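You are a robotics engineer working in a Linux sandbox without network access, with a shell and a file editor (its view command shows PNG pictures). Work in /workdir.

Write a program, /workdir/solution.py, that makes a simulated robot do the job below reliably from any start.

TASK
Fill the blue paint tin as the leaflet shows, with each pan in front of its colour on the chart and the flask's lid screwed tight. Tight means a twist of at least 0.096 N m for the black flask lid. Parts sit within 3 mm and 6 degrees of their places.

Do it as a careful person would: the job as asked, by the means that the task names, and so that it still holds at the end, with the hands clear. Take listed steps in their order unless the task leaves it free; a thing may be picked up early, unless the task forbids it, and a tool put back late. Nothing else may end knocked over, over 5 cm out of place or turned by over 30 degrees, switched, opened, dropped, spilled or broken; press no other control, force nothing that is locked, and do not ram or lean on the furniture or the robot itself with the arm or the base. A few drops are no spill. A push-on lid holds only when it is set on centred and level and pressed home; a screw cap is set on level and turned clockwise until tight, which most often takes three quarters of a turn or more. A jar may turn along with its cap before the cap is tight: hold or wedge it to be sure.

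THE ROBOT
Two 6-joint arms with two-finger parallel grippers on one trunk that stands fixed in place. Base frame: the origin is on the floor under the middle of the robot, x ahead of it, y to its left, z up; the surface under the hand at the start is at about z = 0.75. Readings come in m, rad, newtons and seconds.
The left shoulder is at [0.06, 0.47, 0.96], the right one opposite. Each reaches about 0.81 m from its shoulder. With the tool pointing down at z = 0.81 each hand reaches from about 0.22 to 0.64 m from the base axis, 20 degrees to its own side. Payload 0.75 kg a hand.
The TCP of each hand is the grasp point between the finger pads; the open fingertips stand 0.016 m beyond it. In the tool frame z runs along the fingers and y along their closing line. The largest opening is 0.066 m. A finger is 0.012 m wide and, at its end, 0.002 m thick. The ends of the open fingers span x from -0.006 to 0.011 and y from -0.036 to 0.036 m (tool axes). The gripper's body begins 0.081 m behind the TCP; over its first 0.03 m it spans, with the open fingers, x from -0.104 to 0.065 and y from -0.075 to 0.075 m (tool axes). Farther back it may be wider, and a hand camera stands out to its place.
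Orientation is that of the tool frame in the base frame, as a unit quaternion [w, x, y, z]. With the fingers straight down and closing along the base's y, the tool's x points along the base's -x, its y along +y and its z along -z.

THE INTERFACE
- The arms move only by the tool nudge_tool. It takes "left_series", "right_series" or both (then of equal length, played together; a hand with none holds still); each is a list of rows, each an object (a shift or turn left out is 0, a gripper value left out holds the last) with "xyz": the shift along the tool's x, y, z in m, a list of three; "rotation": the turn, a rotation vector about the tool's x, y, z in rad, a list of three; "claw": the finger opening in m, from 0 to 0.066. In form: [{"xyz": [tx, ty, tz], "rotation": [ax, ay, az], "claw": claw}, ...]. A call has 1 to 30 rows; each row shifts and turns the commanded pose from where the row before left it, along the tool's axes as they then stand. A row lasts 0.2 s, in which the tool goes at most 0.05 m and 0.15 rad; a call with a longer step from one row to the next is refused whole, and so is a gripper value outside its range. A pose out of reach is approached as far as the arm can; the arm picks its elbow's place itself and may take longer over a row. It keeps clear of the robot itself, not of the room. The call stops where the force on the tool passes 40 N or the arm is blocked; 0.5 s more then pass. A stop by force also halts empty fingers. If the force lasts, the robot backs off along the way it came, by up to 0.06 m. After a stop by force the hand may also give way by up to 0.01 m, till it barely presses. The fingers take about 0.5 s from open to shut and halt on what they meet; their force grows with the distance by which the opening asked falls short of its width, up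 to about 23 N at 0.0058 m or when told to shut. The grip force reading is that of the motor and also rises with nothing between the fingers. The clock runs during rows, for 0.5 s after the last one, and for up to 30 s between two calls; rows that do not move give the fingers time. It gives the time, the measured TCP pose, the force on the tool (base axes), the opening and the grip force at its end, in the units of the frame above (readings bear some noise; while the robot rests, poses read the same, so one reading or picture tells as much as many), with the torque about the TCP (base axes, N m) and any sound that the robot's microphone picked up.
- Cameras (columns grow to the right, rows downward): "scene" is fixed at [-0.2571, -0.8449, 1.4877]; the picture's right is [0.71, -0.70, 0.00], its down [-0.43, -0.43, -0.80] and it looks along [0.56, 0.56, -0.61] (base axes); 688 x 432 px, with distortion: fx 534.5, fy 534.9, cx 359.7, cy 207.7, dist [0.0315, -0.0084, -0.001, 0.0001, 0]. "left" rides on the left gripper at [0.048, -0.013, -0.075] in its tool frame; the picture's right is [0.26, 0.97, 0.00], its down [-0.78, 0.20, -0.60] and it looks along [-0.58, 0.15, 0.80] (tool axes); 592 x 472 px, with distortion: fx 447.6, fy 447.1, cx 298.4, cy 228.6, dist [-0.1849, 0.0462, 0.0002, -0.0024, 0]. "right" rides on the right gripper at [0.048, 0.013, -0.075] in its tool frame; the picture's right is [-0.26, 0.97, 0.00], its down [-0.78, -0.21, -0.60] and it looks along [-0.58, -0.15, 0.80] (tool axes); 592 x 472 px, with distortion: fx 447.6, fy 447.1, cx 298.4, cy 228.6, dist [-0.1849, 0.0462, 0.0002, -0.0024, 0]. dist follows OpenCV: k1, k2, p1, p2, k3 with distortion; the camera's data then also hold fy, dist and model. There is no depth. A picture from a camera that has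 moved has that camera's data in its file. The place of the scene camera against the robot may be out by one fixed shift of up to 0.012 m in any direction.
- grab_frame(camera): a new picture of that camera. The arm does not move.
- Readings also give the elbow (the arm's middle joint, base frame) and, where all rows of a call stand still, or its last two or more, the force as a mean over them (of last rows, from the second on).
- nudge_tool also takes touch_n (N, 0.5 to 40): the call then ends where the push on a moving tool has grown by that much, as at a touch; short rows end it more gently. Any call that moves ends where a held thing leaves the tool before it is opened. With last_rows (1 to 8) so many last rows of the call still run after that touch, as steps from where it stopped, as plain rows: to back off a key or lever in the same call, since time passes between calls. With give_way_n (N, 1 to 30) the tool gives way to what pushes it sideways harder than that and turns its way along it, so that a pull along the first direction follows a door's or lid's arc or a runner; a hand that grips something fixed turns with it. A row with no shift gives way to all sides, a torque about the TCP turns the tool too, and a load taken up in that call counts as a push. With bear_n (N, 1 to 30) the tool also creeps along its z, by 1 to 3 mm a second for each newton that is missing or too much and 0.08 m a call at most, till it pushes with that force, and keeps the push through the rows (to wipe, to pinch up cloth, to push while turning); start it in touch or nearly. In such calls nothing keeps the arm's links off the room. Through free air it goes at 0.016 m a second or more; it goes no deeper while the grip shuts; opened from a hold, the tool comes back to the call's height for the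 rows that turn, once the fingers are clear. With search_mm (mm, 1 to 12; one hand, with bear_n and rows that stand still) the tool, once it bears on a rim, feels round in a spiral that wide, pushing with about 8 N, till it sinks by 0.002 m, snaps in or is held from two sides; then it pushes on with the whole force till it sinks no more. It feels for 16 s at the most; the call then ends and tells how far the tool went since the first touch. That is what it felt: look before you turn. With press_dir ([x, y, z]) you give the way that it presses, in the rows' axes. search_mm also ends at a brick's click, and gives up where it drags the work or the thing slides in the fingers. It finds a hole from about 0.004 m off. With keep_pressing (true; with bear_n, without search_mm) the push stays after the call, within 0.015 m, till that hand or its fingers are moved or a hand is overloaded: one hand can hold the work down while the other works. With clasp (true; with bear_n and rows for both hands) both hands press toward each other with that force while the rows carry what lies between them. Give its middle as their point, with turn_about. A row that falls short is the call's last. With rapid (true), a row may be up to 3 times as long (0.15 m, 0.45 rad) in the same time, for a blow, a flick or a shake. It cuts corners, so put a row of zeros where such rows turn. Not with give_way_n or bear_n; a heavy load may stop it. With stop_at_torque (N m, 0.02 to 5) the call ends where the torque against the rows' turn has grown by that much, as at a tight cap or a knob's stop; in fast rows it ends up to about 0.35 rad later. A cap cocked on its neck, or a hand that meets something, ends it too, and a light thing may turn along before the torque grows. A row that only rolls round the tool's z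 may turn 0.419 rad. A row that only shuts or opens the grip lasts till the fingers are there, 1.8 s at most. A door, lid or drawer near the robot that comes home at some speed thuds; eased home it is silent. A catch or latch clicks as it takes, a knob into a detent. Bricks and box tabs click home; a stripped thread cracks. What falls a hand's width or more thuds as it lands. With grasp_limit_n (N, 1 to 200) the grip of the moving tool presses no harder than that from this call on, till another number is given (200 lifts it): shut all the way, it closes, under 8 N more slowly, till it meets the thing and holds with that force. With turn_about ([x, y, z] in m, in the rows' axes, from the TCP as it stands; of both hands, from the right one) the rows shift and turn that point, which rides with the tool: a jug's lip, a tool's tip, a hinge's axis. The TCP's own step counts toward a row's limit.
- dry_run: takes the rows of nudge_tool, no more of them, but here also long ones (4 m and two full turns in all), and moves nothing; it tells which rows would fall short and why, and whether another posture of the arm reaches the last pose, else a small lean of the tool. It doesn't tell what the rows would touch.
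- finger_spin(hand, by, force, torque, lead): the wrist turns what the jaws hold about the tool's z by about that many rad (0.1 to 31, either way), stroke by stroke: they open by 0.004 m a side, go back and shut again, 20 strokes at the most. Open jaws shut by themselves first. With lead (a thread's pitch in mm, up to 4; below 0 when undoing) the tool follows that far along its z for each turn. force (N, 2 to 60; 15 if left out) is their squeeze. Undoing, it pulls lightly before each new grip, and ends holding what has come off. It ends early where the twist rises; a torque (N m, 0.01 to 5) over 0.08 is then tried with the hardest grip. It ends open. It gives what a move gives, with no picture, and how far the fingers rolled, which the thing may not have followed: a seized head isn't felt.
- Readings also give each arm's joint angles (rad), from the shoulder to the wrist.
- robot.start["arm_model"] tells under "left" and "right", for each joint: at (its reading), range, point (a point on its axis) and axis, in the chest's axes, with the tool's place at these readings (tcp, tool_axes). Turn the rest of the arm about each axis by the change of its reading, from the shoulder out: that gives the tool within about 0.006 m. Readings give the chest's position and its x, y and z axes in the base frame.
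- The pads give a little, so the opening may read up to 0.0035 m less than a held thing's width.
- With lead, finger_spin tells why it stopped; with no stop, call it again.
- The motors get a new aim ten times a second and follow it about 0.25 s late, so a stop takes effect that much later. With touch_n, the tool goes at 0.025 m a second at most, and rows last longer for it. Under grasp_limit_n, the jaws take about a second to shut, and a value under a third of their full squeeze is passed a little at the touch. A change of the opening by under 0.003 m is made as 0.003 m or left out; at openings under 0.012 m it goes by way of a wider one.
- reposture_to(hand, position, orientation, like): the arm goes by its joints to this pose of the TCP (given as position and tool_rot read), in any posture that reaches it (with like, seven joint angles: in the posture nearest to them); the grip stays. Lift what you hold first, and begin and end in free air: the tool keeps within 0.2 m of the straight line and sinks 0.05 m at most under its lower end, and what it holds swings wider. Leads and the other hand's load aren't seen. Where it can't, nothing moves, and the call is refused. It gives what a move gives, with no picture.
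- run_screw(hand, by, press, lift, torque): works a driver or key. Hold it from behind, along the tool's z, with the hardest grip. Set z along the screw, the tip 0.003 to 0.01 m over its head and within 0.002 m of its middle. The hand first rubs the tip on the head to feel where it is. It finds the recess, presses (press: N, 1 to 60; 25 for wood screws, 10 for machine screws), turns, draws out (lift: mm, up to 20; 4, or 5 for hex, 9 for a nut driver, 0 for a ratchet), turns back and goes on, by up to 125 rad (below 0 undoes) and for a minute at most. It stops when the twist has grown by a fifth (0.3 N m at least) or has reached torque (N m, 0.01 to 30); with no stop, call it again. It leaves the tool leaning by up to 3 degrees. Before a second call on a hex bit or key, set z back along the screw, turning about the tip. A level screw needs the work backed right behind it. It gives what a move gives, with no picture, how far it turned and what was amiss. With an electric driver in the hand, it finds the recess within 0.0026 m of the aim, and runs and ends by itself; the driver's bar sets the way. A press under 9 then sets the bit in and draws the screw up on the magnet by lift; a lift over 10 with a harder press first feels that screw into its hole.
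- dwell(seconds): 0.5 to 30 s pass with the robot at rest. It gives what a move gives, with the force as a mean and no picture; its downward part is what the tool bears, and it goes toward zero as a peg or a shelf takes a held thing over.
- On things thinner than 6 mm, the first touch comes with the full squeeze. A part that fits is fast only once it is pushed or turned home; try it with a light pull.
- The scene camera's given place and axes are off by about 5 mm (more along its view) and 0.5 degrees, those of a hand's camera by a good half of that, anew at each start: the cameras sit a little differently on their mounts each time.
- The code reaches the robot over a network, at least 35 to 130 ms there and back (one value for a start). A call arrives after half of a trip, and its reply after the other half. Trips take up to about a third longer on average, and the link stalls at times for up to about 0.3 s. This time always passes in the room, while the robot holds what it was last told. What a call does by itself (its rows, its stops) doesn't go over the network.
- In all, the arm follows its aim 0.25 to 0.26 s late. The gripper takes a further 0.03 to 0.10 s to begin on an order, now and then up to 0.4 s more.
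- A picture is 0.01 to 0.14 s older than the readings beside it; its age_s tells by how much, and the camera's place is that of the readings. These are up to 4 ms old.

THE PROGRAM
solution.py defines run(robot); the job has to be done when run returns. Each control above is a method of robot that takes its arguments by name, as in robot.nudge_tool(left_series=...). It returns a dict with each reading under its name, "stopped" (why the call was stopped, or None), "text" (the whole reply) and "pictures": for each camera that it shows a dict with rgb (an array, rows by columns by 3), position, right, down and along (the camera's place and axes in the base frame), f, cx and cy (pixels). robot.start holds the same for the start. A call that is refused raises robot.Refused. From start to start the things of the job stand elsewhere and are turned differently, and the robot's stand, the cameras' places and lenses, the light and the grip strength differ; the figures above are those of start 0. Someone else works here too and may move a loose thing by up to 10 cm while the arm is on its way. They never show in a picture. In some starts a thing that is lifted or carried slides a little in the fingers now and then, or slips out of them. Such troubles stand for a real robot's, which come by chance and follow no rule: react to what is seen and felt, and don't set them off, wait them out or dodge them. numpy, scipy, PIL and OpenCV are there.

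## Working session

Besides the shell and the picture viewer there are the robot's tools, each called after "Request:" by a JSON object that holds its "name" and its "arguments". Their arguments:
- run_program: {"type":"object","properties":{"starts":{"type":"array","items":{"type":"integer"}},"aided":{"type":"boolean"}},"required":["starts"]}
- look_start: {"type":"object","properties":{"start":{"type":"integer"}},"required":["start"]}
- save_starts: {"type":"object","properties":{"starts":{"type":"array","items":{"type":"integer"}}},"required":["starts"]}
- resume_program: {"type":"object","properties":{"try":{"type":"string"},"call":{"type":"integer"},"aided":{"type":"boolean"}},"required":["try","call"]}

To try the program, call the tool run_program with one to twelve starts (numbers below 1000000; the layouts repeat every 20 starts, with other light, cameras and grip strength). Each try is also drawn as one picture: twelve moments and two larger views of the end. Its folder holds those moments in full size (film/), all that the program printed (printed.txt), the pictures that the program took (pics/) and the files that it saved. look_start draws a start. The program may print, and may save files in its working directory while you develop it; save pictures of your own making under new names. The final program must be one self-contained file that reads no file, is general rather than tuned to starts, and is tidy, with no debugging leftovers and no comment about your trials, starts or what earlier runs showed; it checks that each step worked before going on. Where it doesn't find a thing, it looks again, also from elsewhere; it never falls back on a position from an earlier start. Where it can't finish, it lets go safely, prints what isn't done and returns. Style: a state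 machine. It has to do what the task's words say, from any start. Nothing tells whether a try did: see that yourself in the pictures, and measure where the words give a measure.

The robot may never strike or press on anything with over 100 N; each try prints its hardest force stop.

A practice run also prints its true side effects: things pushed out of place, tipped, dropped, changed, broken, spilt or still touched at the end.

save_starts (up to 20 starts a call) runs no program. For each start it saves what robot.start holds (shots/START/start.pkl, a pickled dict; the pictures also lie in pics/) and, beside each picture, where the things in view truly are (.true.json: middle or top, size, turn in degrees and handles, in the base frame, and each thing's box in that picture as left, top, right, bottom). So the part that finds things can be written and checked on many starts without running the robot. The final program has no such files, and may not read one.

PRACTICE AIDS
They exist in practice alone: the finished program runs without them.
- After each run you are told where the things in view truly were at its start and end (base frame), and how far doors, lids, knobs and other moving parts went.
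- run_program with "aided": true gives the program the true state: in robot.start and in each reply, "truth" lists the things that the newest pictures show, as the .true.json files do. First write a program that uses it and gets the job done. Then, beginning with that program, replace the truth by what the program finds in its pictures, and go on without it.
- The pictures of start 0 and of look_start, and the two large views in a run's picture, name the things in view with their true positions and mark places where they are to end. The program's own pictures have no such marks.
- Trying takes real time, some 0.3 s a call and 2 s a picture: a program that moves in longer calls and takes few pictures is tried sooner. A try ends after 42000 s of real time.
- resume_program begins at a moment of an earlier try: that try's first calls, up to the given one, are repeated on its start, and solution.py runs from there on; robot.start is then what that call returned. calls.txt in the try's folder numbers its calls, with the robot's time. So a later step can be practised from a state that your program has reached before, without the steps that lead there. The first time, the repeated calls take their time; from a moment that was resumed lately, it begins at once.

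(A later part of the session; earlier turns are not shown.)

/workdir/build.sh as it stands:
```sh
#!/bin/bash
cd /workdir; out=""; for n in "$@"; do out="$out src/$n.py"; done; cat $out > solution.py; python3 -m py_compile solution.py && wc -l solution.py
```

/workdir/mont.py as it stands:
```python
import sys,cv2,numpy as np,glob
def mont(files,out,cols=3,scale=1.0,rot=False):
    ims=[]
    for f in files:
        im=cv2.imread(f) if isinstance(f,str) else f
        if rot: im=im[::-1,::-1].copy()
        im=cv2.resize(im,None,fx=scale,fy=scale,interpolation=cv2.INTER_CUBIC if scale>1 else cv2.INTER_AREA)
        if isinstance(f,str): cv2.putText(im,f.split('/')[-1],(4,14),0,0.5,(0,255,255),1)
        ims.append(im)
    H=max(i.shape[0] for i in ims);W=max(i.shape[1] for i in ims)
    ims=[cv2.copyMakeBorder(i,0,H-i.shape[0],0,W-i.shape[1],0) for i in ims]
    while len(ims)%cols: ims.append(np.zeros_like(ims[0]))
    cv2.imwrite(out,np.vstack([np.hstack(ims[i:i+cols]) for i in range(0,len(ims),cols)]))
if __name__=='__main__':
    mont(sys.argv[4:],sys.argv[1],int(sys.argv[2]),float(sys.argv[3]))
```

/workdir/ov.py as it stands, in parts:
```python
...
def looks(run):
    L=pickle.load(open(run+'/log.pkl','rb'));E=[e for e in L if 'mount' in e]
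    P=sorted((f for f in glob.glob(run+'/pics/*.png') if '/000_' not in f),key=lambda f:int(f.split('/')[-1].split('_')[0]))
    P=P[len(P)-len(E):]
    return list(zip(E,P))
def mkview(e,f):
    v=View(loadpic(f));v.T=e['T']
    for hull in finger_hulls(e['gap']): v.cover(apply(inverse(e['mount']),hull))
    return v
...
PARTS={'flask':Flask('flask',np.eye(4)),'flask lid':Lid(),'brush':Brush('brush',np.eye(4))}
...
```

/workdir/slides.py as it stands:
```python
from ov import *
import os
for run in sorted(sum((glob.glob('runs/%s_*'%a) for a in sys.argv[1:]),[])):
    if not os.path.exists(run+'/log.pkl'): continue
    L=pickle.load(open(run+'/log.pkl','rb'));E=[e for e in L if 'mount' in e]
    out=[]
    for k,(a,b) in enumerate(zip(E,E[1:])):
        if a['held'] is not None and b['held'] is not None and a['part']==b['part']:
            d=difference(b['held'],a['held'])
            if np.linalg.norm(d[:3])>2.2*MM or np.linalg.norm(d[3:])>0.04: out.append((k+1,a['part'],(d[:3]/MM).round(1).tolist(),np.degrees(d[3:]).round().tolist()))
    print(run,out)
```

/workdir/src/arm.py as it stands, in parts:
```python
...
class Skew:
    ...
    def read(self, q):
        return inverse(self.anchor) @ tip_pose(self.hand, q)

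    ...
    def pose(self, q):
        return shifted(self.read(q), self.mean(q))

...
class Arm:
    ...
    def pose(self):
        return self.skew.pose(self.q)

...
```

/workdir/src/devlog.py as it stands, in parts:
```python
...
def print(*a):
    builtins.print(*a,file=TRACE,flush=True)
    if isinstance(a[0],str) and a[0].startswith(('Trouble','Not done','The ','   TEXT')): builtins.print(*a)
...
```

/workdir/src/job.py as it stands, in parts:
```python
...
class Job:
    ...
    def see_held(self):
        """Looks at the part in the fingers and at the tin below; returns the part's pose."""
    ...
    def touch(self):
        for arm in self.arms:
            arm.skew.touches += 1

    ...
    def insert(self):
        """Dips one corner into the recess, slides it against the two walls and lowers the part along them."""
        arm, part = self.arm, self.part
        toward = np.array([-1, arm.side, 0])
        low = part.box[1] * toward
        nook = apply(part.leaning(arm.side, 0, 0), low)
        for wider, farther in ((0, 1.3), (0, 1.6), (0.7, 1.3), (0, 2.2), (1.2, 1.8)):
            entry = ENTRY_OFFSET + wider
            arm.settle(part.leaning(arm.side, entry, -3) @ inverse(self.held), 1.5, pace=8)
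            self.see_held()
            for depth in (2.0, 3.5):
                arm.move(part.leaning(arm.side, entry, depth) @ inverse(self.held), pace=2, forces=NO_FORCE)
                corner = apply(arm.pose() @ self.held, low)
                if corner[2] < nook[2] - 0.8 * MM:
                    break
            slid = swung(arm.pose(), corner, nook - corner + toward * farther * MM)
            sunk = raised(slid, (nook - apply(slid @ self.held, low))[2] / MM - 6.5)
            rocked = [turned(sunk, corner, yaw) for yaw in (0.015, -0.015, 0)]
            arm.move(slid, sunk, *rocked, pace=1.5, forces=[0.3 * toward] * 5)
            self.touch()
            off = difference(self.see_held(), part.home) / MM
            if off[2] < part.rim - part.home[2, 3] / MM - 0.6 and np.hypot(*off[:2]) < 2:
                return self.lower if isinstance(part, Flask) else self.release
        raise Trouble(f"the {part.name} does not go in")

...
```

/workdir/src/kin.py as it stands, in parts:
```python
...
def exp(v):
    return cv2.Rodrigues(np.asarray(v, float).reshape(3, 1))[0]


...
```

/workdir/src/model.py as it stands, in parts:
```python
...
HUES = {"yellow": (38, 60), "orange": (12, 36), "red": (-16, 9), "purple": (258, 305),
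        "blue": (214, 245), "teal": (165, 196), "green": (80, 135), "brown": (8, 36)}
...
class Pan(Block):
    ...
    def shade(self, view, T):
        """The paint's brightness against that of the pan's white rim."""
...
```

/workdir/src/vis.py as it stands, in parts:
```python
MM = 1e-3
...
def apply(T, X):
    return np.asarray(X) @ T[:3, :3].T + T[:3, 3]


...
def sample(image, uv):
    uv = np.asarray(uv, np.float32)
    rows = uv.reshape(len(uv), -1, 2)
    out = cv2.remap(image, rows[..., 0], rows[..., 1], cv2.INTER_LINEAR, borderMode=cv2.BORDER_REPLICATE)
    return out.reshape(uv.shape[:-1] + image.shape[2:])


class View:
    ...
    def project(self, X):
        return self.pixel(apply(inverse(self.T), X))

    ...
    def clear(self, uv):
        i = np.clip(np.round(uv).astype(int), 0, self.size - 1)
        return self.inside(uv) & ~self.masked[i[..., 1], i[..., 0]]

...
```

View /workdir/v/c.png

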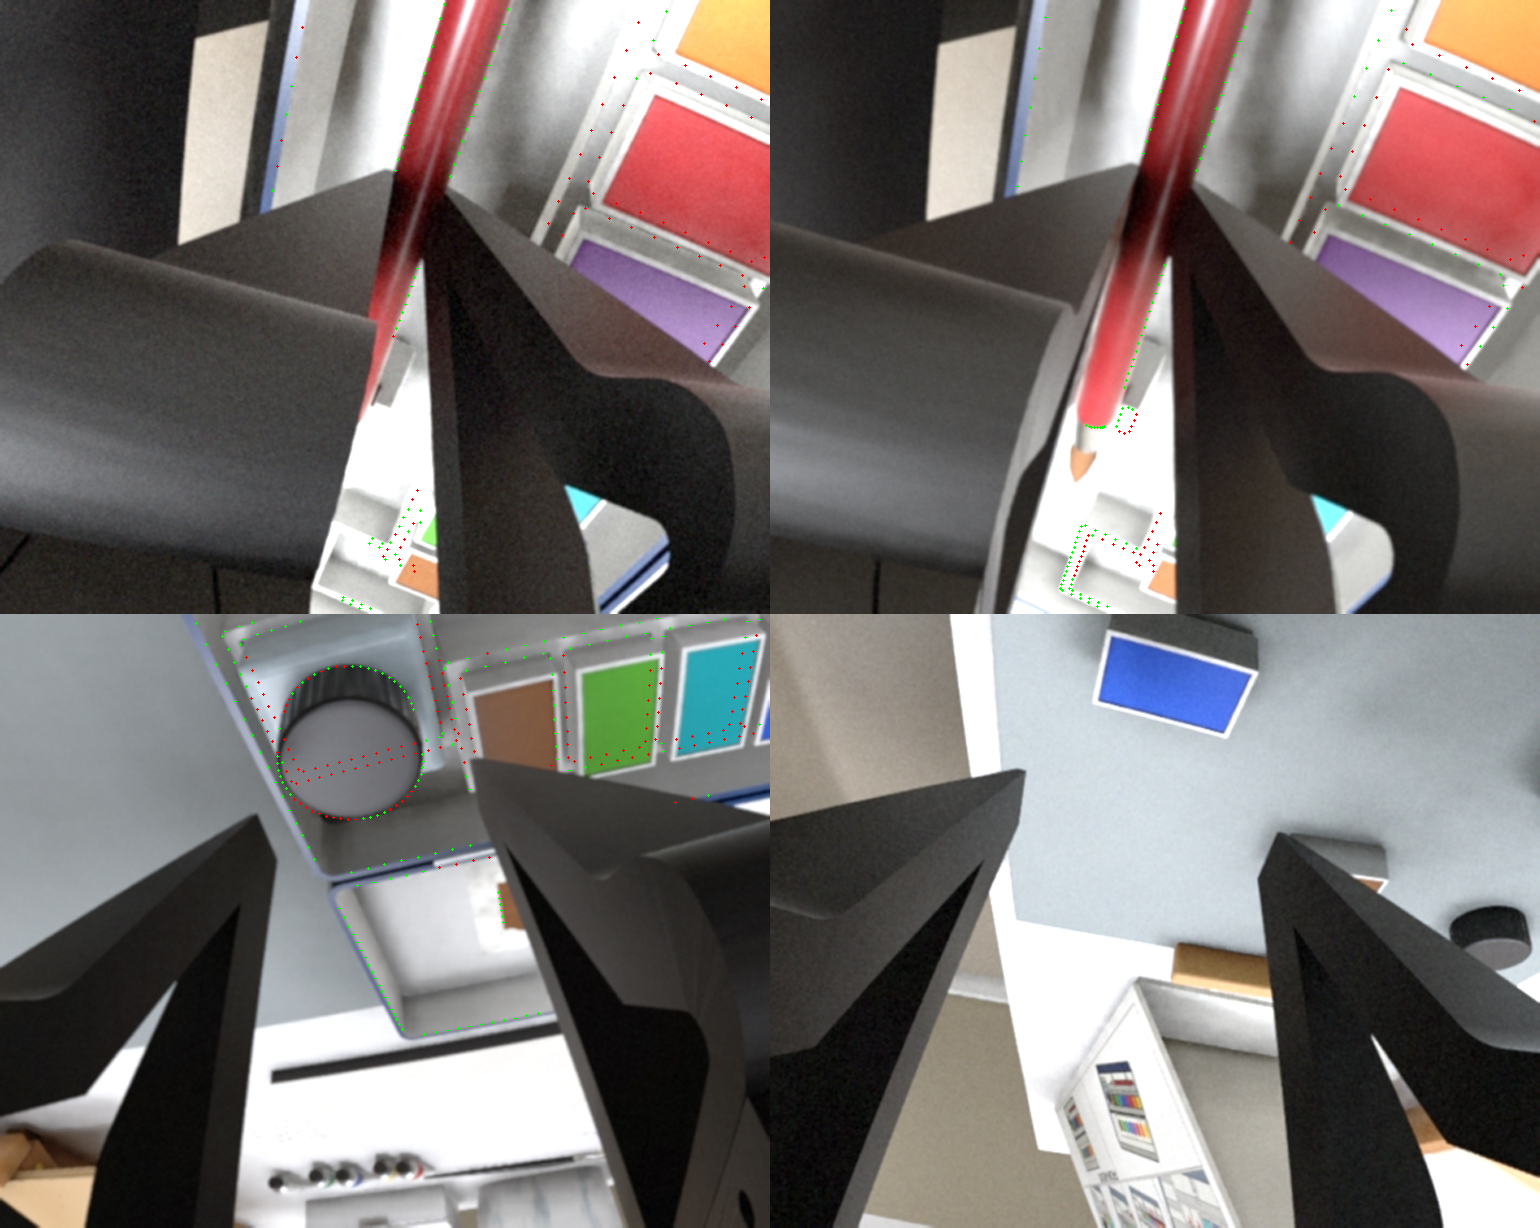

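```bash
cd /workdir && cat > t21.py <<'E'
from ov import *
import glob,collections,re
S=collections.defaultdict(list)
for run in sorted(glob.glob('runs/02[1-3]_start*')):
    try: LK=looks(run)
    except Exception as x: continue
    k=0;state=None
    for line in open(run+'/trace.txt'):
        if line[0].isupper(): state=line.split()[0]
        m=re.match(r'\s+look (\d+)',line)
        if m: k=int(m.group(1))
        m=re.match(r'\s+fit (\w+) pan \S+ \[(.*)\]',line)
        if m and state=='PICK':
            d=np.array(m.group(2).split(),float);T=pose(d[:3]*MM,exp(np.radians(d[3:])))
            e,f=LK[k-1];v=mkview(e,f);p=PARTS[m.group(1)+' pan']
            uv = v.project(apply(T, p.PAINT[:, :3] + p.PAINT[:, 6:9] * 3 * MM));uv=uv[v.clear(uv)]
            h=cv2.cvtColor(np.median(sample(v.rgb,uv),0)[None,None],cv2.COLOR_RGB2HSV)[0,0]
            S[m.group(1)].append([(h[0]+30)%360-30,h[1],p.shade(v,T)])
np.set_printoptions(precision=2)
for c in S: a=np.array(S[c]);print(c,len(a),HUES[c],'hue',np.percentile(a[:,0],[0,50,100]),'sat',np.percentile(a[:,1],[0,50,100]),'shade',np.percentile(a[:,2],[0,5,50,95,100]))
E
python3 t21.py; python3 slides.py 023
```

```text
yellow 56 (38, 60) hue [43.46 47.06 48.79] sat [0.65 0.85 0.95] shade [1.01 1.02 1.08 1.1  1.12]
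orange 36 (12, 36) hue [21.87 25.43 27.12] sat [0.67 0.88 0.94] shade [0.99 1.01 1.05 1.08 1.11]
red 42 (-16, 9) hue [-3.11 -0.99  0.76] sat [0.5  0.77 0.89] shade [0.8  0.82 0.88 0.93 0.94]
purple 50 (258, 305) hue [275.47 280.13 286.47] sat [0.44 0.53 0.69] shade [0.6  0.63 0.69 0.73 0.74]
blue 60 (214, 245) hue [224.78 227.87 230.73] sat [0.54 0.75 0.89] shade [0.7  0.73 0.82 0.85 0.88]
teal 36 (165, 196) hue [180.99 184.74 185.75] sat [0.51 0.6  0.68] shade [0.65 0.66 0.69 0.74 0.75]
green 52 (80, 135) hue [100.78 104.94 109.74] sat [0.49 0.67 0.87] shade [0.58 0.61 0.7  0.74 0.75]
brown 38 (8, 36) hue [17.48 22.5  24.92] sat [0.48 0.67 0.83] shade [0.44 0.46 0.54 0.58 0.59]
runs/023_start16 [(8, 'yellow pan', [0.5, -0.1, 2.9], [-0.0, 0.0, 0.0])]
runs/023_start18 []
runs/023_start19 [(92, 'flask lid', [0.5, -0.1, -0.0], [-0.0, 7.0, 0.0])]
runs/023_start21 []
runs/023_start22 []
runs/023_start23 []
runs/023_start24 []
runs/023_start25 [(81, 'flask', [-1.5, -0.2, -2.1], [-0.0, -0.0, -0.0])]
```

```bash
cd /workdir && python3 - <<'E'
s=open('src/job.py').read()
old='''        self.touch()
        self.see_held()
        return self.release

    def cap'''
assert old in s
s=s.replace(old,'''        self.touch()
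        return self.release

    def cap''')
open('src/job.py','w').write(s)
E
./build.sh kin vis model arm find plan job devlog
```

```text
1707 solution.py
```

Request:
{"name": "run_program", "arguments": {"starts": [22,20,26,27,28,29,30,31,32,33,34,35]}}

```text
start 22: the program ran to its end; ended at 561 s after 328 calls; force stops 0; side effects: none; picture: runs/024_start22/film.png
truly, at the start (base frame, m): yellow paint pan middle [0.383, -0.175, 0.762], turned -85.0 degrees; orange paint pan middle [0.443, 0.215, 0.762], turned -97.0 degrees; red paint pan middle [0.443, -0.115, 0.762], turned -87.0 degrees; purple paint pan middle [0.383, 0.275, 0.762], turned -90.0 degrees; blue paint pan middle [0.383, -0.115, 0.762], turned -94.0 degrees; teal paint pan middle [0.443, 0.275, 0.762], turned -82.0 degrees; green paint pan middle [0.368, 0.197, 0.762], turned 58.0 degrees; brown paint pan middle [0.443, -0.175, 0.762], turned -84.0 degrees; red travel brush middle [0.517, 0.258, 0.77], turned -32.0 degrees; square water flask middle [0.517, -0.125, 0.774], turned -90.0 degrees; black flask lid middle [0.517, -0.195, 0.763], turned -90.0 degrees; blue paint tin middle [0.402, 0.05, 0.769], turned -90.0 degrees; paint parts board middle [0.455, 0.05, 0.761], turned -90.0 degrees; paint tin lid middle [0.506, 0.05, 0.762], turned to 180.0 degrees (shut 0.0, open 180.0); paint tin leaflet middle [0.473, -0.512, 0.883], turned -93.0 degrees; eraser middle [0.65, -0.225, 0.756], turned -65.0 degrees
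truly, at the end (base frame, m): yellow paint pan middle [0.415, 0.151, 0.779], turned -90.0 degrees; orange paint pan middle [0.415, 0.128, 0.779], turned 90.0 degrees; red paint pan middle [0.415, 0.106, 0.779], turned -90.0 degrees; purple paint pan middle [0.415, 0.083, 0.779], turned -89.0 degrees; blue paint pan middle [0.415, 0.06, 0.779], turned -89.0 degrees; teal paint pan middle [0.416, 0.038, 0.779], turned -90.0 degrees; green paint pan middle [0.416, 0.015, 0.779], turned -90.0 degrees; brown paint pan middle [0.416, -0.008, 0.779], turned -90.0 degrees; red travel brush middle [0.375, 0.082, 0.78], turned -178.0 degrees; square water flask middle [0.401, -0.042, 0.778], turned -1.0 degrees; black flask lid middle [0.401, -0.042, 0.794], turned -121.0 degrees; paint tin leaflet middle [0.473, -0.512, 0.883], turned -93.0 degrees
truly, parts that move: paint tin lid turns from 0 (shut) to 180 (open) degrees: 180 at the start, 180 to 180 on the way, 180 at the end

start 20: the program ran to its end; ended at 553 s after 313 calls; force stops 0; side effects: none; picture: runs/024_start20/film.png
truly, at the start (base frame, m): yellow paint pan middle [0.34, -0.23, 0.762], turned -65.0 degrees; orange paint pan middle [0.393, 0.165, 0.762], turned -97.0 degrees; red paint pan middle [0.393, -0.165, 0.762], turned -87.0 degrees; purple paint pan middle [0.333, 0.225, 0.762], turned -90.0 degrees; blue paint pan middle [0.333, -0.165, 0.762], turned -94.0 degrees; teal paint pan middle [0.393, 0.225, 0.762], turned -82.0 degrees; green paint pan middle [0.333, 0.165, 0.762], turned -92.0 degrees; brown paint pan middle [0.393, -0.225, 0.762], turned -84.0 degrees; red travel brush middle [0.467, 0.208, 0.77], turned -33.0 degrees; square water flask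 middle [0.467, -0.175, 0.774], turned -90.0 degrees; black flask lid middle [0.448, -0.236, 0.763], turned -95.0 degrees; blue paint tin middle [0.352, 0.0, 0.769], turned -90.0 degrees; paint parts board middle [0.405, 0.0, 0.761], turned -90.0 degrees; paint tin lid middle [0.456, 0.0, 0.762], turned to 180.0 degrees (shut 0.0, open 180.0); eraser middle [0.6, -0.275, 0.756], turned -65.0 degrees; watercolour block middle [0.64, -0.115, 0.754], turned -90.0 degrees
truly, at the end (base frame, m): yellow paint pan middle [0.366, 0.101, 0.779], turned 90.0 degrees; orange paint pan middle [0.367, 0.078, 0.779], turned 90.0 degrees; red paint pan middle [0.367, 0.055, 0.779], turned -90.0 degrees; purple paint pan middle [0.367, 0.033, 0.779], turned -90.0 degrees; blue paint pan middle [0.367, 0.01, 0.779], turned -89.0 degrees; teal paint pan middle [0.366, -0.012, 0.779], turned -90.0 degrees; green paint pan middle [0.367, -0.035, 0.779], turned -91.0 degrees; brown paint pan middle [0.367, -0.057, 0.779], turned -90.0 degrees; red travel brush middle [0.326, 0.031, 0.78], turned -179.0 degrees; square water flask middle [0.352, -0.092, 0.778], turned 89.0 degrees; black flask lid middle [0.352, -0.092, 0.794], turned -126.0 degrees; paint tin leaflet middle [0.406, -0.578, 0.883], turned -92.0 degrees
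truly, parts that move: paint tin lid turns from 0 (shut) to 180 (open) degrees: 180 at the start, 180 to 180 on the way, 180 at the end

start 26: the program ran to its end; ended at 588 s after 343 calls; force stops 0; side effects: none; picture: runs/024_start26/film.png
truly, at the start (base frame, m): yellow paint pan middle [0.233, -0.075, 0.762], turned -85.0 degrees; orange paint pan middle [0.293, 0.315, 0.762], turned -97.0 degrees; red paint pan middle [0.309, -0.008, 0.762], turned 20.0 degrees; purple paint pan middle [0.252, 0.359, 0.762], turned -176.0 degrees; blue paint pan middle [0.233, -0.015, 0.762], turned -94.0 degrees; teal paint pan middle [0.293, 0.375, 0.762], turned -82.0 degrees; green paint pan middle [0.233, 0.315, 0.762], turned -92.0 degrees; brown paint pan middle [0.308, -0.093, 0.762], turned 153.0 degrees; red travel brush middle [0.367, 0.358, 0.77], turned -34.0 degrees; square water flask middle [0.367, -0.025, 0.774], turned -90.0 degrees; black flask lid middle [0.367, -0.095, 0.763], turned -90.0 degrees; paint tin lid middle [0.356, 0.15, 0.762], turned to 180.0 degrees (shut 0.0, open 180.0); eraser middle [0.5, -0.125, 0.756], turned -65.0 degrees; paint parts board middle [0.305, 0.15, 0.761], turned -90.0 degrees; blue paint tin middle [0.252, 0.15, 0.769], turned -90.0 degrees; watercolour block middle [0.54, 0.035, 0.754], turned -90.0 degrees
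truly, at the end (base frame, m): yellow paint pan middle [0.266, 0.251, 0.779], turned -90.0 degrees; orange paint pan middle [0.267, 0.229, 0.779], turned 90.0 degrees; red paint pan middle [0.266, 0.206, 0.779], turned -90.0 degrees; purple paint pan middle [0.267, 0.184, 0.779], turned 90.0 degrees; blue paint pan middle [0.266, 0.161, 0.779], turned -90.0 degrees; teal paint pan middle [0.267, 0.138, 0.779], turned -90.0 degrees; green paint pan middle [0.266, 0.116, 0.779], turned -90.0 degrees; brown paint pan middle [0.267, 0.093, 0.779], turned 90.0 degrees; red travel brush middle [0.227, 0.181, 0.78], turned -179.0 degrees; square water flask middle [0.251, 0.058, 0.778], turned -1.0 degrees; black flask lid middle [0.251, 0.058, 0.794], turned -132.0 degrees; paint tin leaflet middle [0.354, -0.415, 0.883], turned -82.0 degrees; blue paint tin middle [0.251, 0.151, 0.769], turned -90.0 degrees; paint tin lid middle [0.355, 0.151, 0.762], turned to 180.0 degrees (shut 0.0, open 180.0); paint parts board middle [0.305, 0.15, 0.761], turned -90.0 degrees; creature sketch middle [0.584, -0.473, 0.835], its own corners [[0.501, -0.354, 0.797], [0.501, -0.592, 0.796], [0.667, -0.591, 0.874], [0.667, -0.354, 0.874]], 93% lying open
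truly, parts that move: paint tin lid turns from 0 (shut) to 180 (open) degrees: 180 at the start, 180 to 180 on the way, 180 at the end

start 27: the program ran to its end; ended at 560 s after 329 calls; force stops 0; side effects: none; picture: runs/024_start27/film.png
truly, at the start (base frame, m): yellow paint pan middle [0.336, -0.141, 0.762], turned 139.0 degrees; orange paint pan middle [0.393, 0.265, 0.762], turned -97.0 degrees; red paint pan middle [0.393, -0.065, 0.762], turned -87.0 degrees; purple paint pan middle [0.333, 0.325, 0.762], turned -90.0 degrees; blue paint pan middle [0.333, -0.065, 0.762], turned -94.0 degrees; teal paint pan middle [0.393, 0.325, 0.762], turned -82.0 degrees; green paint pan middle [0.325, 0.257, 0.762], turned -43.0 degrees; brown paint pan middle [0.393, -0.125, 0.762], turned -84.0 degrees; red travel brush middle [0.467, 0.308, 0.77], turned -33.0 degrees; square water flask middle [0.467, -0.075, 0.774], turned -90.0 degrees; black flask lid middle [0.478, -0.132, 0.763], turned -12.0 degrees; blue paint tin middle [0.352, 0.1, 0.769], turned -90.0 degrees; paint parts board middle [0.405, 0.1, 0.761], turned -90.0 degrees; paint tin lid middle [0.456, 0.1, 0.762], turned to 180.0 degrees (shut 0.0, open 180.0); eraser middle [0.6, -0.175, 0.756], turned -65.0 degrees; paint rag middle [0.633, 0.172, 0.759], its own corners [[0.712, 0.228, 0.754], [0.726, 0.144, 0.753], [0.574, 0.077, 0.753], [0.549, 0.241, 0.754]], 80% lying open
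truly, at the end (base frame, m): yellow paint pan middle [0.367, 0.203, 0.779], turned 90.0 degrees; orange paint pan middle [0.367, 0.18, 0.779], turned 90.0 degrees; red paint pan middle [0.367, 0.157, 0.779], turned -90.0 degrees; purple paint pan middle [0.367, 0.135, 0.779], turned -90.0 degrees; blue paint pan middle [0.367, 0.112, 0.779], turned -90.0 degrees; teal paint pan middle [0.367, 0.089, 0.779], turned -90.0 degrees; green paint pan middle [0.367, 0.067, 0.779], turned -90.0 degrees; brown paint pan middle [0.367, 0.044, 0.779], turned 90.0 degrees; red travel brush middle [0.327, 0.131, 0.78], turned -179.0 degrees; square water flask middle [0.352, 0.01, 0.778], turned -1.0 degrees; black flask lid middle [0.352, 0.01, 0.794], turned -42.0 degrees; paint tin leaflet middle [0.435, -0.487, 0.883], turned -86.0 degrees
truly, parts that move: paint tin lid turns from 0 (shut) to 180 (open) degrees: 180 at the start, 180 to 180 on the way, 180 at the end
   TEXT ['t: 81.8', "left joints allow a turn about the tool's z of: [1.92, -4.014]", 'stopped in row 14 (left hand): the held thing left the tool; the commanded pose is now the measured one']
Trouble: the left arm stopped: stopped in row 14 (left hand): the held thing left the tool; the commanded pose is now the measured one
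Trouble: the right hand is held back

start 28: the program ran to its end; ended at 605 s after 369 calls; force stops 0; side effects: none; picture: runs/024_start28/film.png
truly, at the start (base frame, m): yellow paint pan middle [0.233, -0.175, 0.762], turned -85.0 degrees; orange paint pan middle [0.299, 0.206, 0.762], turned 120.0 degrees; red paint pan middle [0.31, -0.106, 0.762], turned -86.0 degrees; purple paint pan middle [0.233, 0.275, 0.762], turned -90.0 degrees; blue paint pan middle [0.233, -0.115, 0.762], turned -94.0 degrees; teal paint pan middle [0.293, 0.275, 0.762], turned -82.0 degrees; green paint pan middle [0.233, 0.215, 0.762], turned -92.0 degrees; brown paint pan middle [0.293, -0.175, 0.762], turned -84.0 degrees; red travel brush middle [0.367, 0.258, 0.77], turned -34.0 degrees; square water flask middle [0.367, -0.125, 0.774], turned -90.0 degrees; black flask lid middle [0.381, -0.183, 0.763], turned -62.0 degrees; paint tin lid middle [0.356, 0.05, 0.762], turned to 180.0 degrees (shut 0.0, open 180.0); blue paint tin middle [0.252, 0.05, 0.769], turned -90.0 degrees; paint parts board middle [0.305, 0.05, 0.761], turned -90.0 degrees; paint rag middle [0.533, 0.122, 0.759], its own corners [[0.612, 0.178, 0.754], [0.626, 0.094, 0.753], [0.474, 0.027, 0.753], [0.449, 0.191, 0.754]], 80% lying open; eraser middle [0.5, -0.225, 0.756], turned -65.0 degrees
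truly, at the end (base frame, m): yellow paint pan middle [0.266, 0.15, 0.779], turned -89.0 degrees; orange paint pan middle [0.266, 0.127, 0.779], turned 91.0 degrees; red paint pan middle [0.266, 0.105, 0.779], turned -89.0 degrees; purple paint pan middle [0.266, 0.082, 0.779], turned 91.0 degrees; blue paint pan middle [0.267, 0.06, 0.779], turned 91.0 degrees; teal paint pan middle [0.267, 0.037, 0.779], turned -90.0 degrees; green paint pan middle [0.267, 0.015, 0.779], turned 91.0 degrees; brown paint pan middle [0.267, -0.008, 0.779], turned -89.0 degrees; red travel brush middle [0.227, 0.079, 0.78], turned -177.0 degrees; square water flask middle [0.253, -0.043, 0.778], turned -90.0 degrees; black flask lid middle [0.253, -0.043, 0.794], turned -90.0 degrees; paint tin leaflet middle [0.364, -0.519, 0.883], turned -96.0 degrees; eraser middle [0.5, -0.225, 0.756], turned -65.0 degrees
truly, parts that move: paint tin lid turns from 0 (shut) to 180 (open) degrees: 180 at the start, 180 to 180 on the way, 180 at the end

start 29: the program ran to its end; ended at 500 s after 301 calls; force stops 0; side effects: none; picture: runs/024_start29/film.png
truly, at the start (base frame, m): yellow paint pan middle [0.283, -0.125, 0.762], turned -85.0 degrees; orange paint pan middle [0.353, 0.27, 0.762], turned -32.0 degrees; red paint pan middle [0.343, -0.065, 0.762], turned -87.0 degrees; purple paint pan middle [0.283, 0.325, 0.762], turned -90.0 degrees; blue paint pan middle [0.283, -0.065, 0.762], turned -94.0 degrees; teal paint pan middle [0.343, 0.325, 0.762], turned -82.0 degrees; green paint pan middle [0.283, 0.265, 0.762], turned -92.0 degrees; brown paint pan middle [0.352, -0.144, 0.762], turned -150.0 degrees; red travel brush middle [0.417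, 0.308, 0.77], turned -33.0 degrees; square water flask middle [0.417, -0.075, 0.774], turned -90.0 degrees; black flask lid middle [0.417, -0.145, 0.763], turned -90.0 degrees; blue paint tin middle [0.302, 0.1, 0.769], turned -90.0 degrees; paint tin lid middle [0.406, 0.1, 0.762], turned to 180.0 degrees (shut 0.0, open 180.0); paint parts board middle [0.355, 0.1, 0.761], turned -90.0 degrees; paint rag middle [0.583, 0.172, 0.759], its own corners [[0.662, 0.228, 0.754], [0.676, 0.144, 0.753], [0.524, 0.077, 0.753], [0.499, 0.241, 0.754]], 80% lying open; eraser middle [0.55, -0.175, 0.756], turned -65.0 degrees
truly, at the end (base frame, m): yellow paint pan middle [0.316, 0.201, 0.779], turned -90.0 degrees; orange paint pan middle [0.316, 0.179, 0.779], turned -90.0 degrees; red paint pan middle [0.316, 0.156, 0.779], turned -90.0 degrees; purple paint pan middle [0.316, 0.134, 0.779], turned -90.0 degrees; blue paint pan middle [0.316, 0.111, 0.779], turned -90.0 degrees; teal paint pan middle [0.316, 0.089, 0.779], turned -90.0 degrees; green paint pan middle [0.316, 0.066, 0.779], turned -90.0 degrees; brown paint pan middle [0.317, 0.043, 0.779], turned -90.0 degrees; red travel brush middle [0.276, 0.13, 0.78], turned -179.0 degrees; square water flask middle [0.302, 0.008, 0.778], turned -91.0 degrees; black flask lid middle [0.302, 0.008, 0.794], turned -114.0 degrees; paint tin leaflet middle [0.395, -0.456, 0.883], turned -81.0 degrees
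truly, parts that move: paint tin lid turns from 0 (shut) to 180 (open) degrees: 180 at the start, 180 to 180 on the way, 180 at the end

start 30: the program ran to its end; ended at 540 s after 325 calls; force stops 0; side effects: none; picture: runs/024_start30/film.png
truly, at the start (base frame, m): yellow paint pan middle [0.333, -0.225, 0.762], turned -85.0 degrees; orange paint pan middle [0.393, 0.165, 0.762], turned -97.0 degrees; red paint pan middle [0.393, -0.165, 0.762], turned -87.0 degrees; purple paint pan middle [0.317, 0.242, 0.762], turned 149.0 degrees; blue paint pan middle [0.319, -0.154, 0.762], turned -167.0 degrees; teal paint pan middle [0.393, 0.225, 0.762], turned -82.0 degrees; green paint pan middle [0.333, 0.165, 0.762], turned -92.0 degrees; brown paint pan middle [0.38, -0.221, 0.762], turned -68.0 degrees; red travel brush middle [0.467, 0.208, 0.77], turned -31.0 degrees; square water flask middle [0.453, -0.177, 0.774], turned 28.0 degrees; black flask lid middle [0.467, -0.245, 0.763], turned -90.0 degrees; blue paint tin middle [0.352, 0.0, 0.769], turned -90.0 degrees; paint parts board middle [0.405, 0.0, 0.761], turned -90.0 degrees; paint tin lid middle [0.456, 0.0, 0.762], turned to 180.0 degrees (shut 0.0, open 180.0); eraser middle [0.6, -0.275, 0.756], turned -65.0 degrees; paint rag middle [0.633, 0.072, 0.759], its own corners [[0.712, 0.128, 0.754], [0.726, 0.044, 0.753], [0.574, -0.023, 0.753], [0.549, 0.141, 0.754]], 80% lying open
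truly, at the end (base frame, m): yellow paint pan middle [0.367, 0.101, 0.779], turned 90.0 degrees; orange paint pan middle [0.367, 0.078, 0.779], turned 90.0 degrees; red paint pan middle [0.366, 0.056, 0.779], turned -90.0 degrees; purple paint pan middle [0.366, 0.033, 0.779], turned 90.0 degrees; blue paint pan middle [0.366, 0.011, 0.779], turned -90.0 degrees; teal paint pan middle [0.367, -0.012, 0.779], turned -90.0 degrees; green paint pan middle [0.367, -0.035, 0.779], turned -89.0 degrees; brown paint pan middle [0.367, -0.057, 0.779], turned -90.0 degrees; red travel brush middle [0.327, 0.03, 0.78], turned -179.0 degrees; square water flask middle [0.352, -0.092, 0.778], turned 179.0 degrees; black flask lid middle [0.352, -0.092, 0.794], turned -120.0 degrees; paint tin leaflet middle [0.466, -0.564, 0.883], turned -92.0 degrees
truly, parts that move: paint tin lid turns from 0 (shut) to 180 (open) degrees: 180 at the start, 180 to 180 on the way, 180 at the end

start 31: the program ran to its end; ended at 615 s after 370 calls; force stops 0; side effects: none; picture: runs/024_start31/film.png
truly, at the start (base frame, m): yellow paint pan middle [0.233, -0.075, 0.762], turned -85.0 degrees; orange paint pan middle [0.293, 0.315, 0.762], turned -97.0 degrees; red paint pan middle [0.293, -0.015, 0.762], turned -87.0 degrees; purple paint pan middle [0.233, 0.375, 0.762], turned -90.0 degrees; blue paint pan middle [0.233, -0.015, 0.762], turned -94.0 degrees; teal paint pan middle [0.293, 0.375, 0.762], turned -82.0 degrees; green paint pan middle [0.233, 0.315, 0.762], turned -92.0 degrees; brown paint pan middle [0.275, -0.061, 0.762], turned 164.0 degrees; red travel brush middle [0.367, 0.358, 0.77], turned -32.0 degrees; square water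 flask middle [0.367, -0.025, 0.774], turned -90.0 degrees; black flask lid middle [0.364, -0.082, 0.763], turned -104.0 degrees; eraser middle [0.5, -0.125, 0.756], turned -65.0 degrees; paint tin lid middle [0.356, 0.15, 0.762], turned to 180.0 degrees (shut 0.0, open 180.0); paint parts board middle [0.305, 0.15, 0.761], turned -90.0 degrees; blue paint tin middle [0.252, 0.15, 0.769], turned -90.0 degrees; watercolour block middle [0.54, 0.035, 0.754], turned -90.0 degrees
truly, at the end (base frame, m): yellow paint pan middle [0.266, 0.252, 0.779], turned -90.0 degrees; orange paint pan middle [0.266, 0.229, 0.779], turned 90.0 degrees; red paint pan middle [0.266, 0.207, 0.779], turned -90.0 degrees; purple paint pan middle [0.266, 0.183, 0.779], turned -90.0 degrees; blue paint pan middle [0.266, 0.161, 0.779], turned 90.0 degrees; teal paint pan middle [0.266, 0.139, 0.779], turned -90.0 degrees; green paint pan middle [0.266, 0.116, 0.779], turned -90.0 degrees; brown paint pan middle [0.266, 0.094, 0.779], turned 90.0 degrees; red travel brush middle [0.226, 0.18, 0.78], turned -179.0 degrees; square water flask middle [0.251, 0.058, 0.778], turned -91.0 degrees; black flask lid middle [0.251, 0.058, 0.794], turned -135.0 degrees; paint tin leaflet middle [0.344, -0.419, 0.883], turned -82.0 degrees; blue paint tin middle [0.251, 0.151, 0.769], turned -90.0 degrees; paint tin lid middle [0.355, 0.151, 0.762], turned to 180.0 degrees (shut 0.0, open 180.0); paint parts board middle [0.305, 0.15, 0.761], turned -90.0 degrees; creature sketch middle [0.584, -0.473, 0.835], its own corners [[0.501, -0.354, 0.797], [0.501, -0.592, 0.796], [0.667, -0.591, 0.874], [0.667, -0.354, 0.874]], 93% lying open
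truly, parts that move: paint tin lid turns from 0 (shut) to 180 (open) degrees: 180 at the start, 180 to 180 on the way, 180 at the end

start 32: the program ran to its end; ended at 533 s after 304 calls; force stops 0; side effects: none; picture: runs/024_start32/film.png
truly, at the start (base frame, m): yellow paint pan middle [0.333, -0.225, 0.762], turned -85.0 degrees; orange paint pan middle [0.393, 0.165, 0.762], turned -97.0 degrees; red paint pan middle [0.393, -0.165, 0.762], turned -87.0 degrees; purple paint pan middle [0.333, 0.225, 0.762], turned -90.0 degrees; blue paint pan middle [0.333, -0.165, 0.762], turned -94.0 degrees; teal paint pan middle [0.393, 0.225, 0.762], turned -82.0 degrees; green paint pan middle [0.333, 0.165, 0.762], turned -92.0 degrees; brown paint pan middle [0.393, -0.225, 0.762], turned -84.0 degrees; red travel brush middle [0.467, 0.208, 0.77], turned -33.0 degrees; square water flask middle [0.467, -0.175, 0.774], turned -90.0 degrees; black flask lid middle [0.467, -0.245, 0.763], turned -90.0 degrees; blue paint tin middle [0.352, 0.0, 0.769], turned -90.0 degrees; paint parts board middle [0.405, 0.0, 0.761], turned -90.0 degrees; paint tin lid middle [0.456, 0.0, 0.762], turned to 180.0 degrees (shut 0.0, open 180.0); eraser middle [0.6, -0.275, 0.756], turned -65.0 degrees; watercolour block middle [0.64, -0.115, 0.754], turned -90.0 degrees
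truly, at the end (base frame, m): yellow paint pan middle [0.366, 0.102, 0.779], turned 90.0 degrees; orange paint pan middle [0.366, 0.079, 0.779], turned 90.0 degrees; red paint pan middle [0.366, 0.057, 0.779], turned -90.0 degrees; purple paint pan middle [0.366, 0.034, 0.779], turned -90.0 degrees; blue paint pan middle [0.366, 0.012, 0.779], turned -90.0 degrees; teal paint pan middle [0.366, -0.011, 0.779], turned -90.0 degrees; green paint pan middle [0.366, -0.033, 0.779], turned -90.0 degrees; brown paint pan middle [0.366, -0.056, 0.779], turned -90.0 degrees; red travel brush middle [0.326, 0.033, 0.78], turned -179.0 degrees; square water flask middle [0.351, -0.091, 0.778], turned -91.0 degrees; black flask lid middle [0.351, -0.091, 0.794], turned -119.0 degrees; paint tin leaflet middle [0.4, -0.575, 0.883], turned -92.0 degrees
truly, parts that move: paint tin lid turns from 0 (shut) to 180 (open) degrees: 180 at the start, 180 to 180 on the way, 180 at the end

start 33: the program ran to its end; ended at 541 s after 304 calls; force stops 0; side effects: none; picture: runs/024_start33/film.png
truly, at the start (base frame, m): yellow paint pan middle [0.283, -0.175, 0.762], turned -85.0 degrees; orange paint pan middle [0.343, 0.215, 0.762], turned -97.0 degrees; red paint pan middle [0.343, -0.115, 0.762], turned -87.0 degrees; purple paint pan middle [0.283, 0.275, 0.762], turned -90.0 degrees; blue paint pan middle [0.283, -0.115, 0.762], turned -94.0 degrees; teal paint pan middle [0.361, 0.293, 0.762], turned -126.0 degrees; green paint pan middle [0.283, 0.215, 0.762], turned -92.0 degrees; brown paint pan middle [0.343, -0.175, 0.762], turned -84.0 degrees; red travel brush middle [0.417, 0.258, 0.77], turned -33.0 degrees; square water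 flask middle [0.417, -0.125, 0.774], turned -90.0 degrees; black flask lid middle [0.417, -0.195, 0.763], turned -90.0 degrees; paint tin lid middle [0.406, 0.05, 0.762], turned to 180.0 degrees (shut 0.0, open 180.0); paint parts board middle [0.355, 0.05, 0.761], turned -90.0 degrees; blue paint tin middle [0.302, 0.05, 0.769], turned -90.0 degrees; paint rag middle [0.583, 0.122, 0.759], its own corners [[0.662, 0.178, 0.754], [0.676, 0.094, 0.753], [0.524, 0.027, 0.753], [0.499, 0.191, 0.754]], 80% lying open; watercolour block middle [0.59, -0.065, 0.754], turned -90.0 degrees
truly, at the end (base frame, m): yellow paint pan middle [0.316, 0.149, 0.779], turned 90.0 degrees; orange paint pan middle [0.316, 0.127, 0.779], turned 90.0 degrees; red paint pan middle [0.316, 0.104, 0.779], turned -90.0 degrees; purple paint pan middle [0.317, 0.082, 0.779], turned -90.0 degrees; blue paint pan middle [0.316, 0.059, 0.779], turned -90.0 degrees; teal paint pan middle [0.317, 0.037, 0.779], turned -90.0 degrees; green paint pan middle [0.317, 0.014, 0.779], turned -89.0 degrees; brown paint pan middle [0.317, -0.009, 0.779], turned -90.0 degrees; red travel brush middle [0.277, 0.08, 0.78], turned -178.0 degrees; square water flask middle [0.302, -0.043, 0.778], turned -1.0 degrees; black flask lid middle [0.302, -0.043, 0.794], turned -121.0 degrees; paint tin leaflet middle [0.409, -0.529, 0.883], turned -86.0 degrees
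truly, parts that move: paint tin lid turns from 0 (shut) to 180 (open) degrees: 180 at the start, 180 to 180 on the way, 180 at the end

start 34: the program ran to its end; ended at 639 s after 375 calls; force stops 0; side effects: none; picture: runs/024_start34/film.png
truly, at the start (base frame, m): yellow paint pan middle [0.233, -0.125, 0.762], turned -85.0 degrees; orange paint pan middle [0.293, 0.265, 0.762], turned -97.0 degrees; red paint pan middle [0.281, -0.076, 0.762], turned -49.0 degrees; purple paint pan middle [0.233, 0.325, 0.762], turned -90.0 degrees; blue paint pan middle [0.233, -0.065, 0.762], turned -94.0 degrees; teal paint pan middle [0.293, 0.325, 0.762], turned -82.0 degrees; green paint pan middle [0.233, 0.265, 0.762], turned -92.0 degrees; brown paint pan middle [0.297, -0.132, 0.762], turned 166.0 degrees; red travel brush middle [0.367, 0.308, 0.77], turned -33.0 degrees; square water flask middle [0.367, -0.075, 0.774], turned -90.0 degrees; black flask lid middle [0.367, -0.127, 0.763], turned -21.0 degrees; eraser middle [0.5, -0.175, 0.756], turned -65.0 degrees; paint tin lid middle [0.356, 0.1, 0.762], turned to 180.0 degrees (shut 0.0, open 180.0); paint parts board middle [0.305, 0.1, 0.761], turned -90.0 degrees; blue paint tin middle [0.252, 0.1, 0.769], turned -90.0 degrees; paint rag middle [0.533, 0.172, 0.759], its own corners [[0.612, 0.228, 0.754], [0.626, 0.144, 0.753], [0.474, 0.077, 0.753], [0.449, 0.241, 0.754]], 80% lying open
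truly, at the end (base frame, m): yellow paint pan middle [0.267, 0.201, 0.779], turned -90.0 degrees; orange paint pan middle [0.267, 0.178, 0.779], turned 90.0 degrees; red paint pan middle [0.267, 0.156, 0.779], turned -90.0 degrees; purple paint pan middle [0.267, 0.133, 0.779], turned 91.0 degrees; blue paint pan middle [0.267, 0.11, 0.779], turned -90.0 degrees; teal paint pan middle [0.267, 0.088, 0.779], turned -90.0 degrees; green paint pan middle [0.267, 0.065, 0.779], turned 90.0 degrees; brown paint pan middle [0.267, 0.042, 0.779], turned 90.0 degrees; red travel brush middle [0.227, 0.13, 0.78], turned -178.0 degrees; square water flask middle [0.253, 0.008, 0.778], turned -1.0 degrees; black flask lid middle [0.253, 0.008, 0.794], turned -51.0 degrees; paint tin leaflet middle [0.379, -0.472, 0.883], turned -90.0 degrees; creature sketch middle [0.584, -0.523, 0.835], its own corners [[0.501, -0.404, 0.797], [0.501, -0.642, 0.796], [0.667, -0.642, 0.874], [0.667, -0.404, 0.874]], 93% lying open
truly, parts that move: paint tin lid turns from 0 (shut) to 180 (open) degrees: 180 at the start, 180 to 180 on the way, 180 at the end
Trouble: the blue pan is not where it was

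start 35: the program ran to its end; ended at 527 s after 330 calls; force stops 0; side effects: none; picture: runs/024_start35/film.png
truly, at the start (base frame, m): yellow paint pan middle [0.233, -0.125, 0.762], turned -85.0 degrees; orange paint pan middle [0.293, 0.265, 0.762], turned -97.0 degrees; red paint pan middle [0.299, -0.059, 0.762], turned 138.0 degrees; purple paint pan middle [0.233, 0.325, 0.762], turned -90.0 degrees; blue paint pan middle [0.246, -0.049, 0.762], turned 102.0 degrees; teal paint pan middle [0.293, 0.325, 0.762], turned -82.0 degrees; green paint pan middle [0.233, 0.265, 0.762], turned -92.0 degrees; brown paint pan middle [0.293, -0.125, 0.762], turned -84.0 degrees; red travel brush middle [0.367, 0.308, 0.77], turned -34.0 degrees; square water flask middle [0.367, -0.075, 0.774], turned -90.0 degrees; black flask lid middle [0.367, -0.145, 0.763], turned -90.0 degrees; paint tin lid middle [0.356, 0.1, 0.762], turned to 180.0 degrees (shut 0.0, open 180.0); eraser middle [0.5, -0.175, 0.756], turned -65.0 degrees; paint parts board middle [0.305, 0.1, 0.761], turned -90.0 degrees; blue paint tin middle [0.252, 0.1, 0.769], turned -90.0 degrees; paint rag middle [0.533, 0.172, 0.759], its own corners [[0.612, 0.228, 0.754], [0.626, 0.144, 0.753], [0.474, 0.077, 0.753], [0.449, 0.241, 0.754]], 80% lying open
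truly, at the end (base frame, m): yellow paint pan middle [0.267, 0.201, 0.779], turned -90.0 degrees; orange paint pan middle [0.267, 0.178, 0.779], turned 91.0 degrees; red paint pan middle [0.267, 0.155, 0.779], turned 90.0 degrees; purple paint pan middle [0.267, 0.133, 0.779], turned -90.0 degrees; blue paint pan middle [0.267, 0.11, 0.779], turned 90.0 degrees; teal paint pan middle [0.267, 0.087, 0.779], turned -90.0 degrees; green paint pan middle [0.268, 0.065, 0.779], turned -90.0 degrees; brown paint pan middle [0.268, 0.042, 0.779], turned -90.0 degrees; red travel brush middle [0.227, 0.129, 0.78], turned -179.0 degrees; square water flask middle [0.253, 0.007, 0.778], turned -91.0 degrees; black flask lid middle [0.253, 0.007, 0.794], turned -121.0 degrees; paint tin leaflet middle [0.332, -0.451, 0.883], turned -94.0 degrees
truly, parts that move: paint tin lid turns from 0 (shut) to 180 (open) degrees: 180 at the start, 180 to 180 on the way, 180 at the end
```

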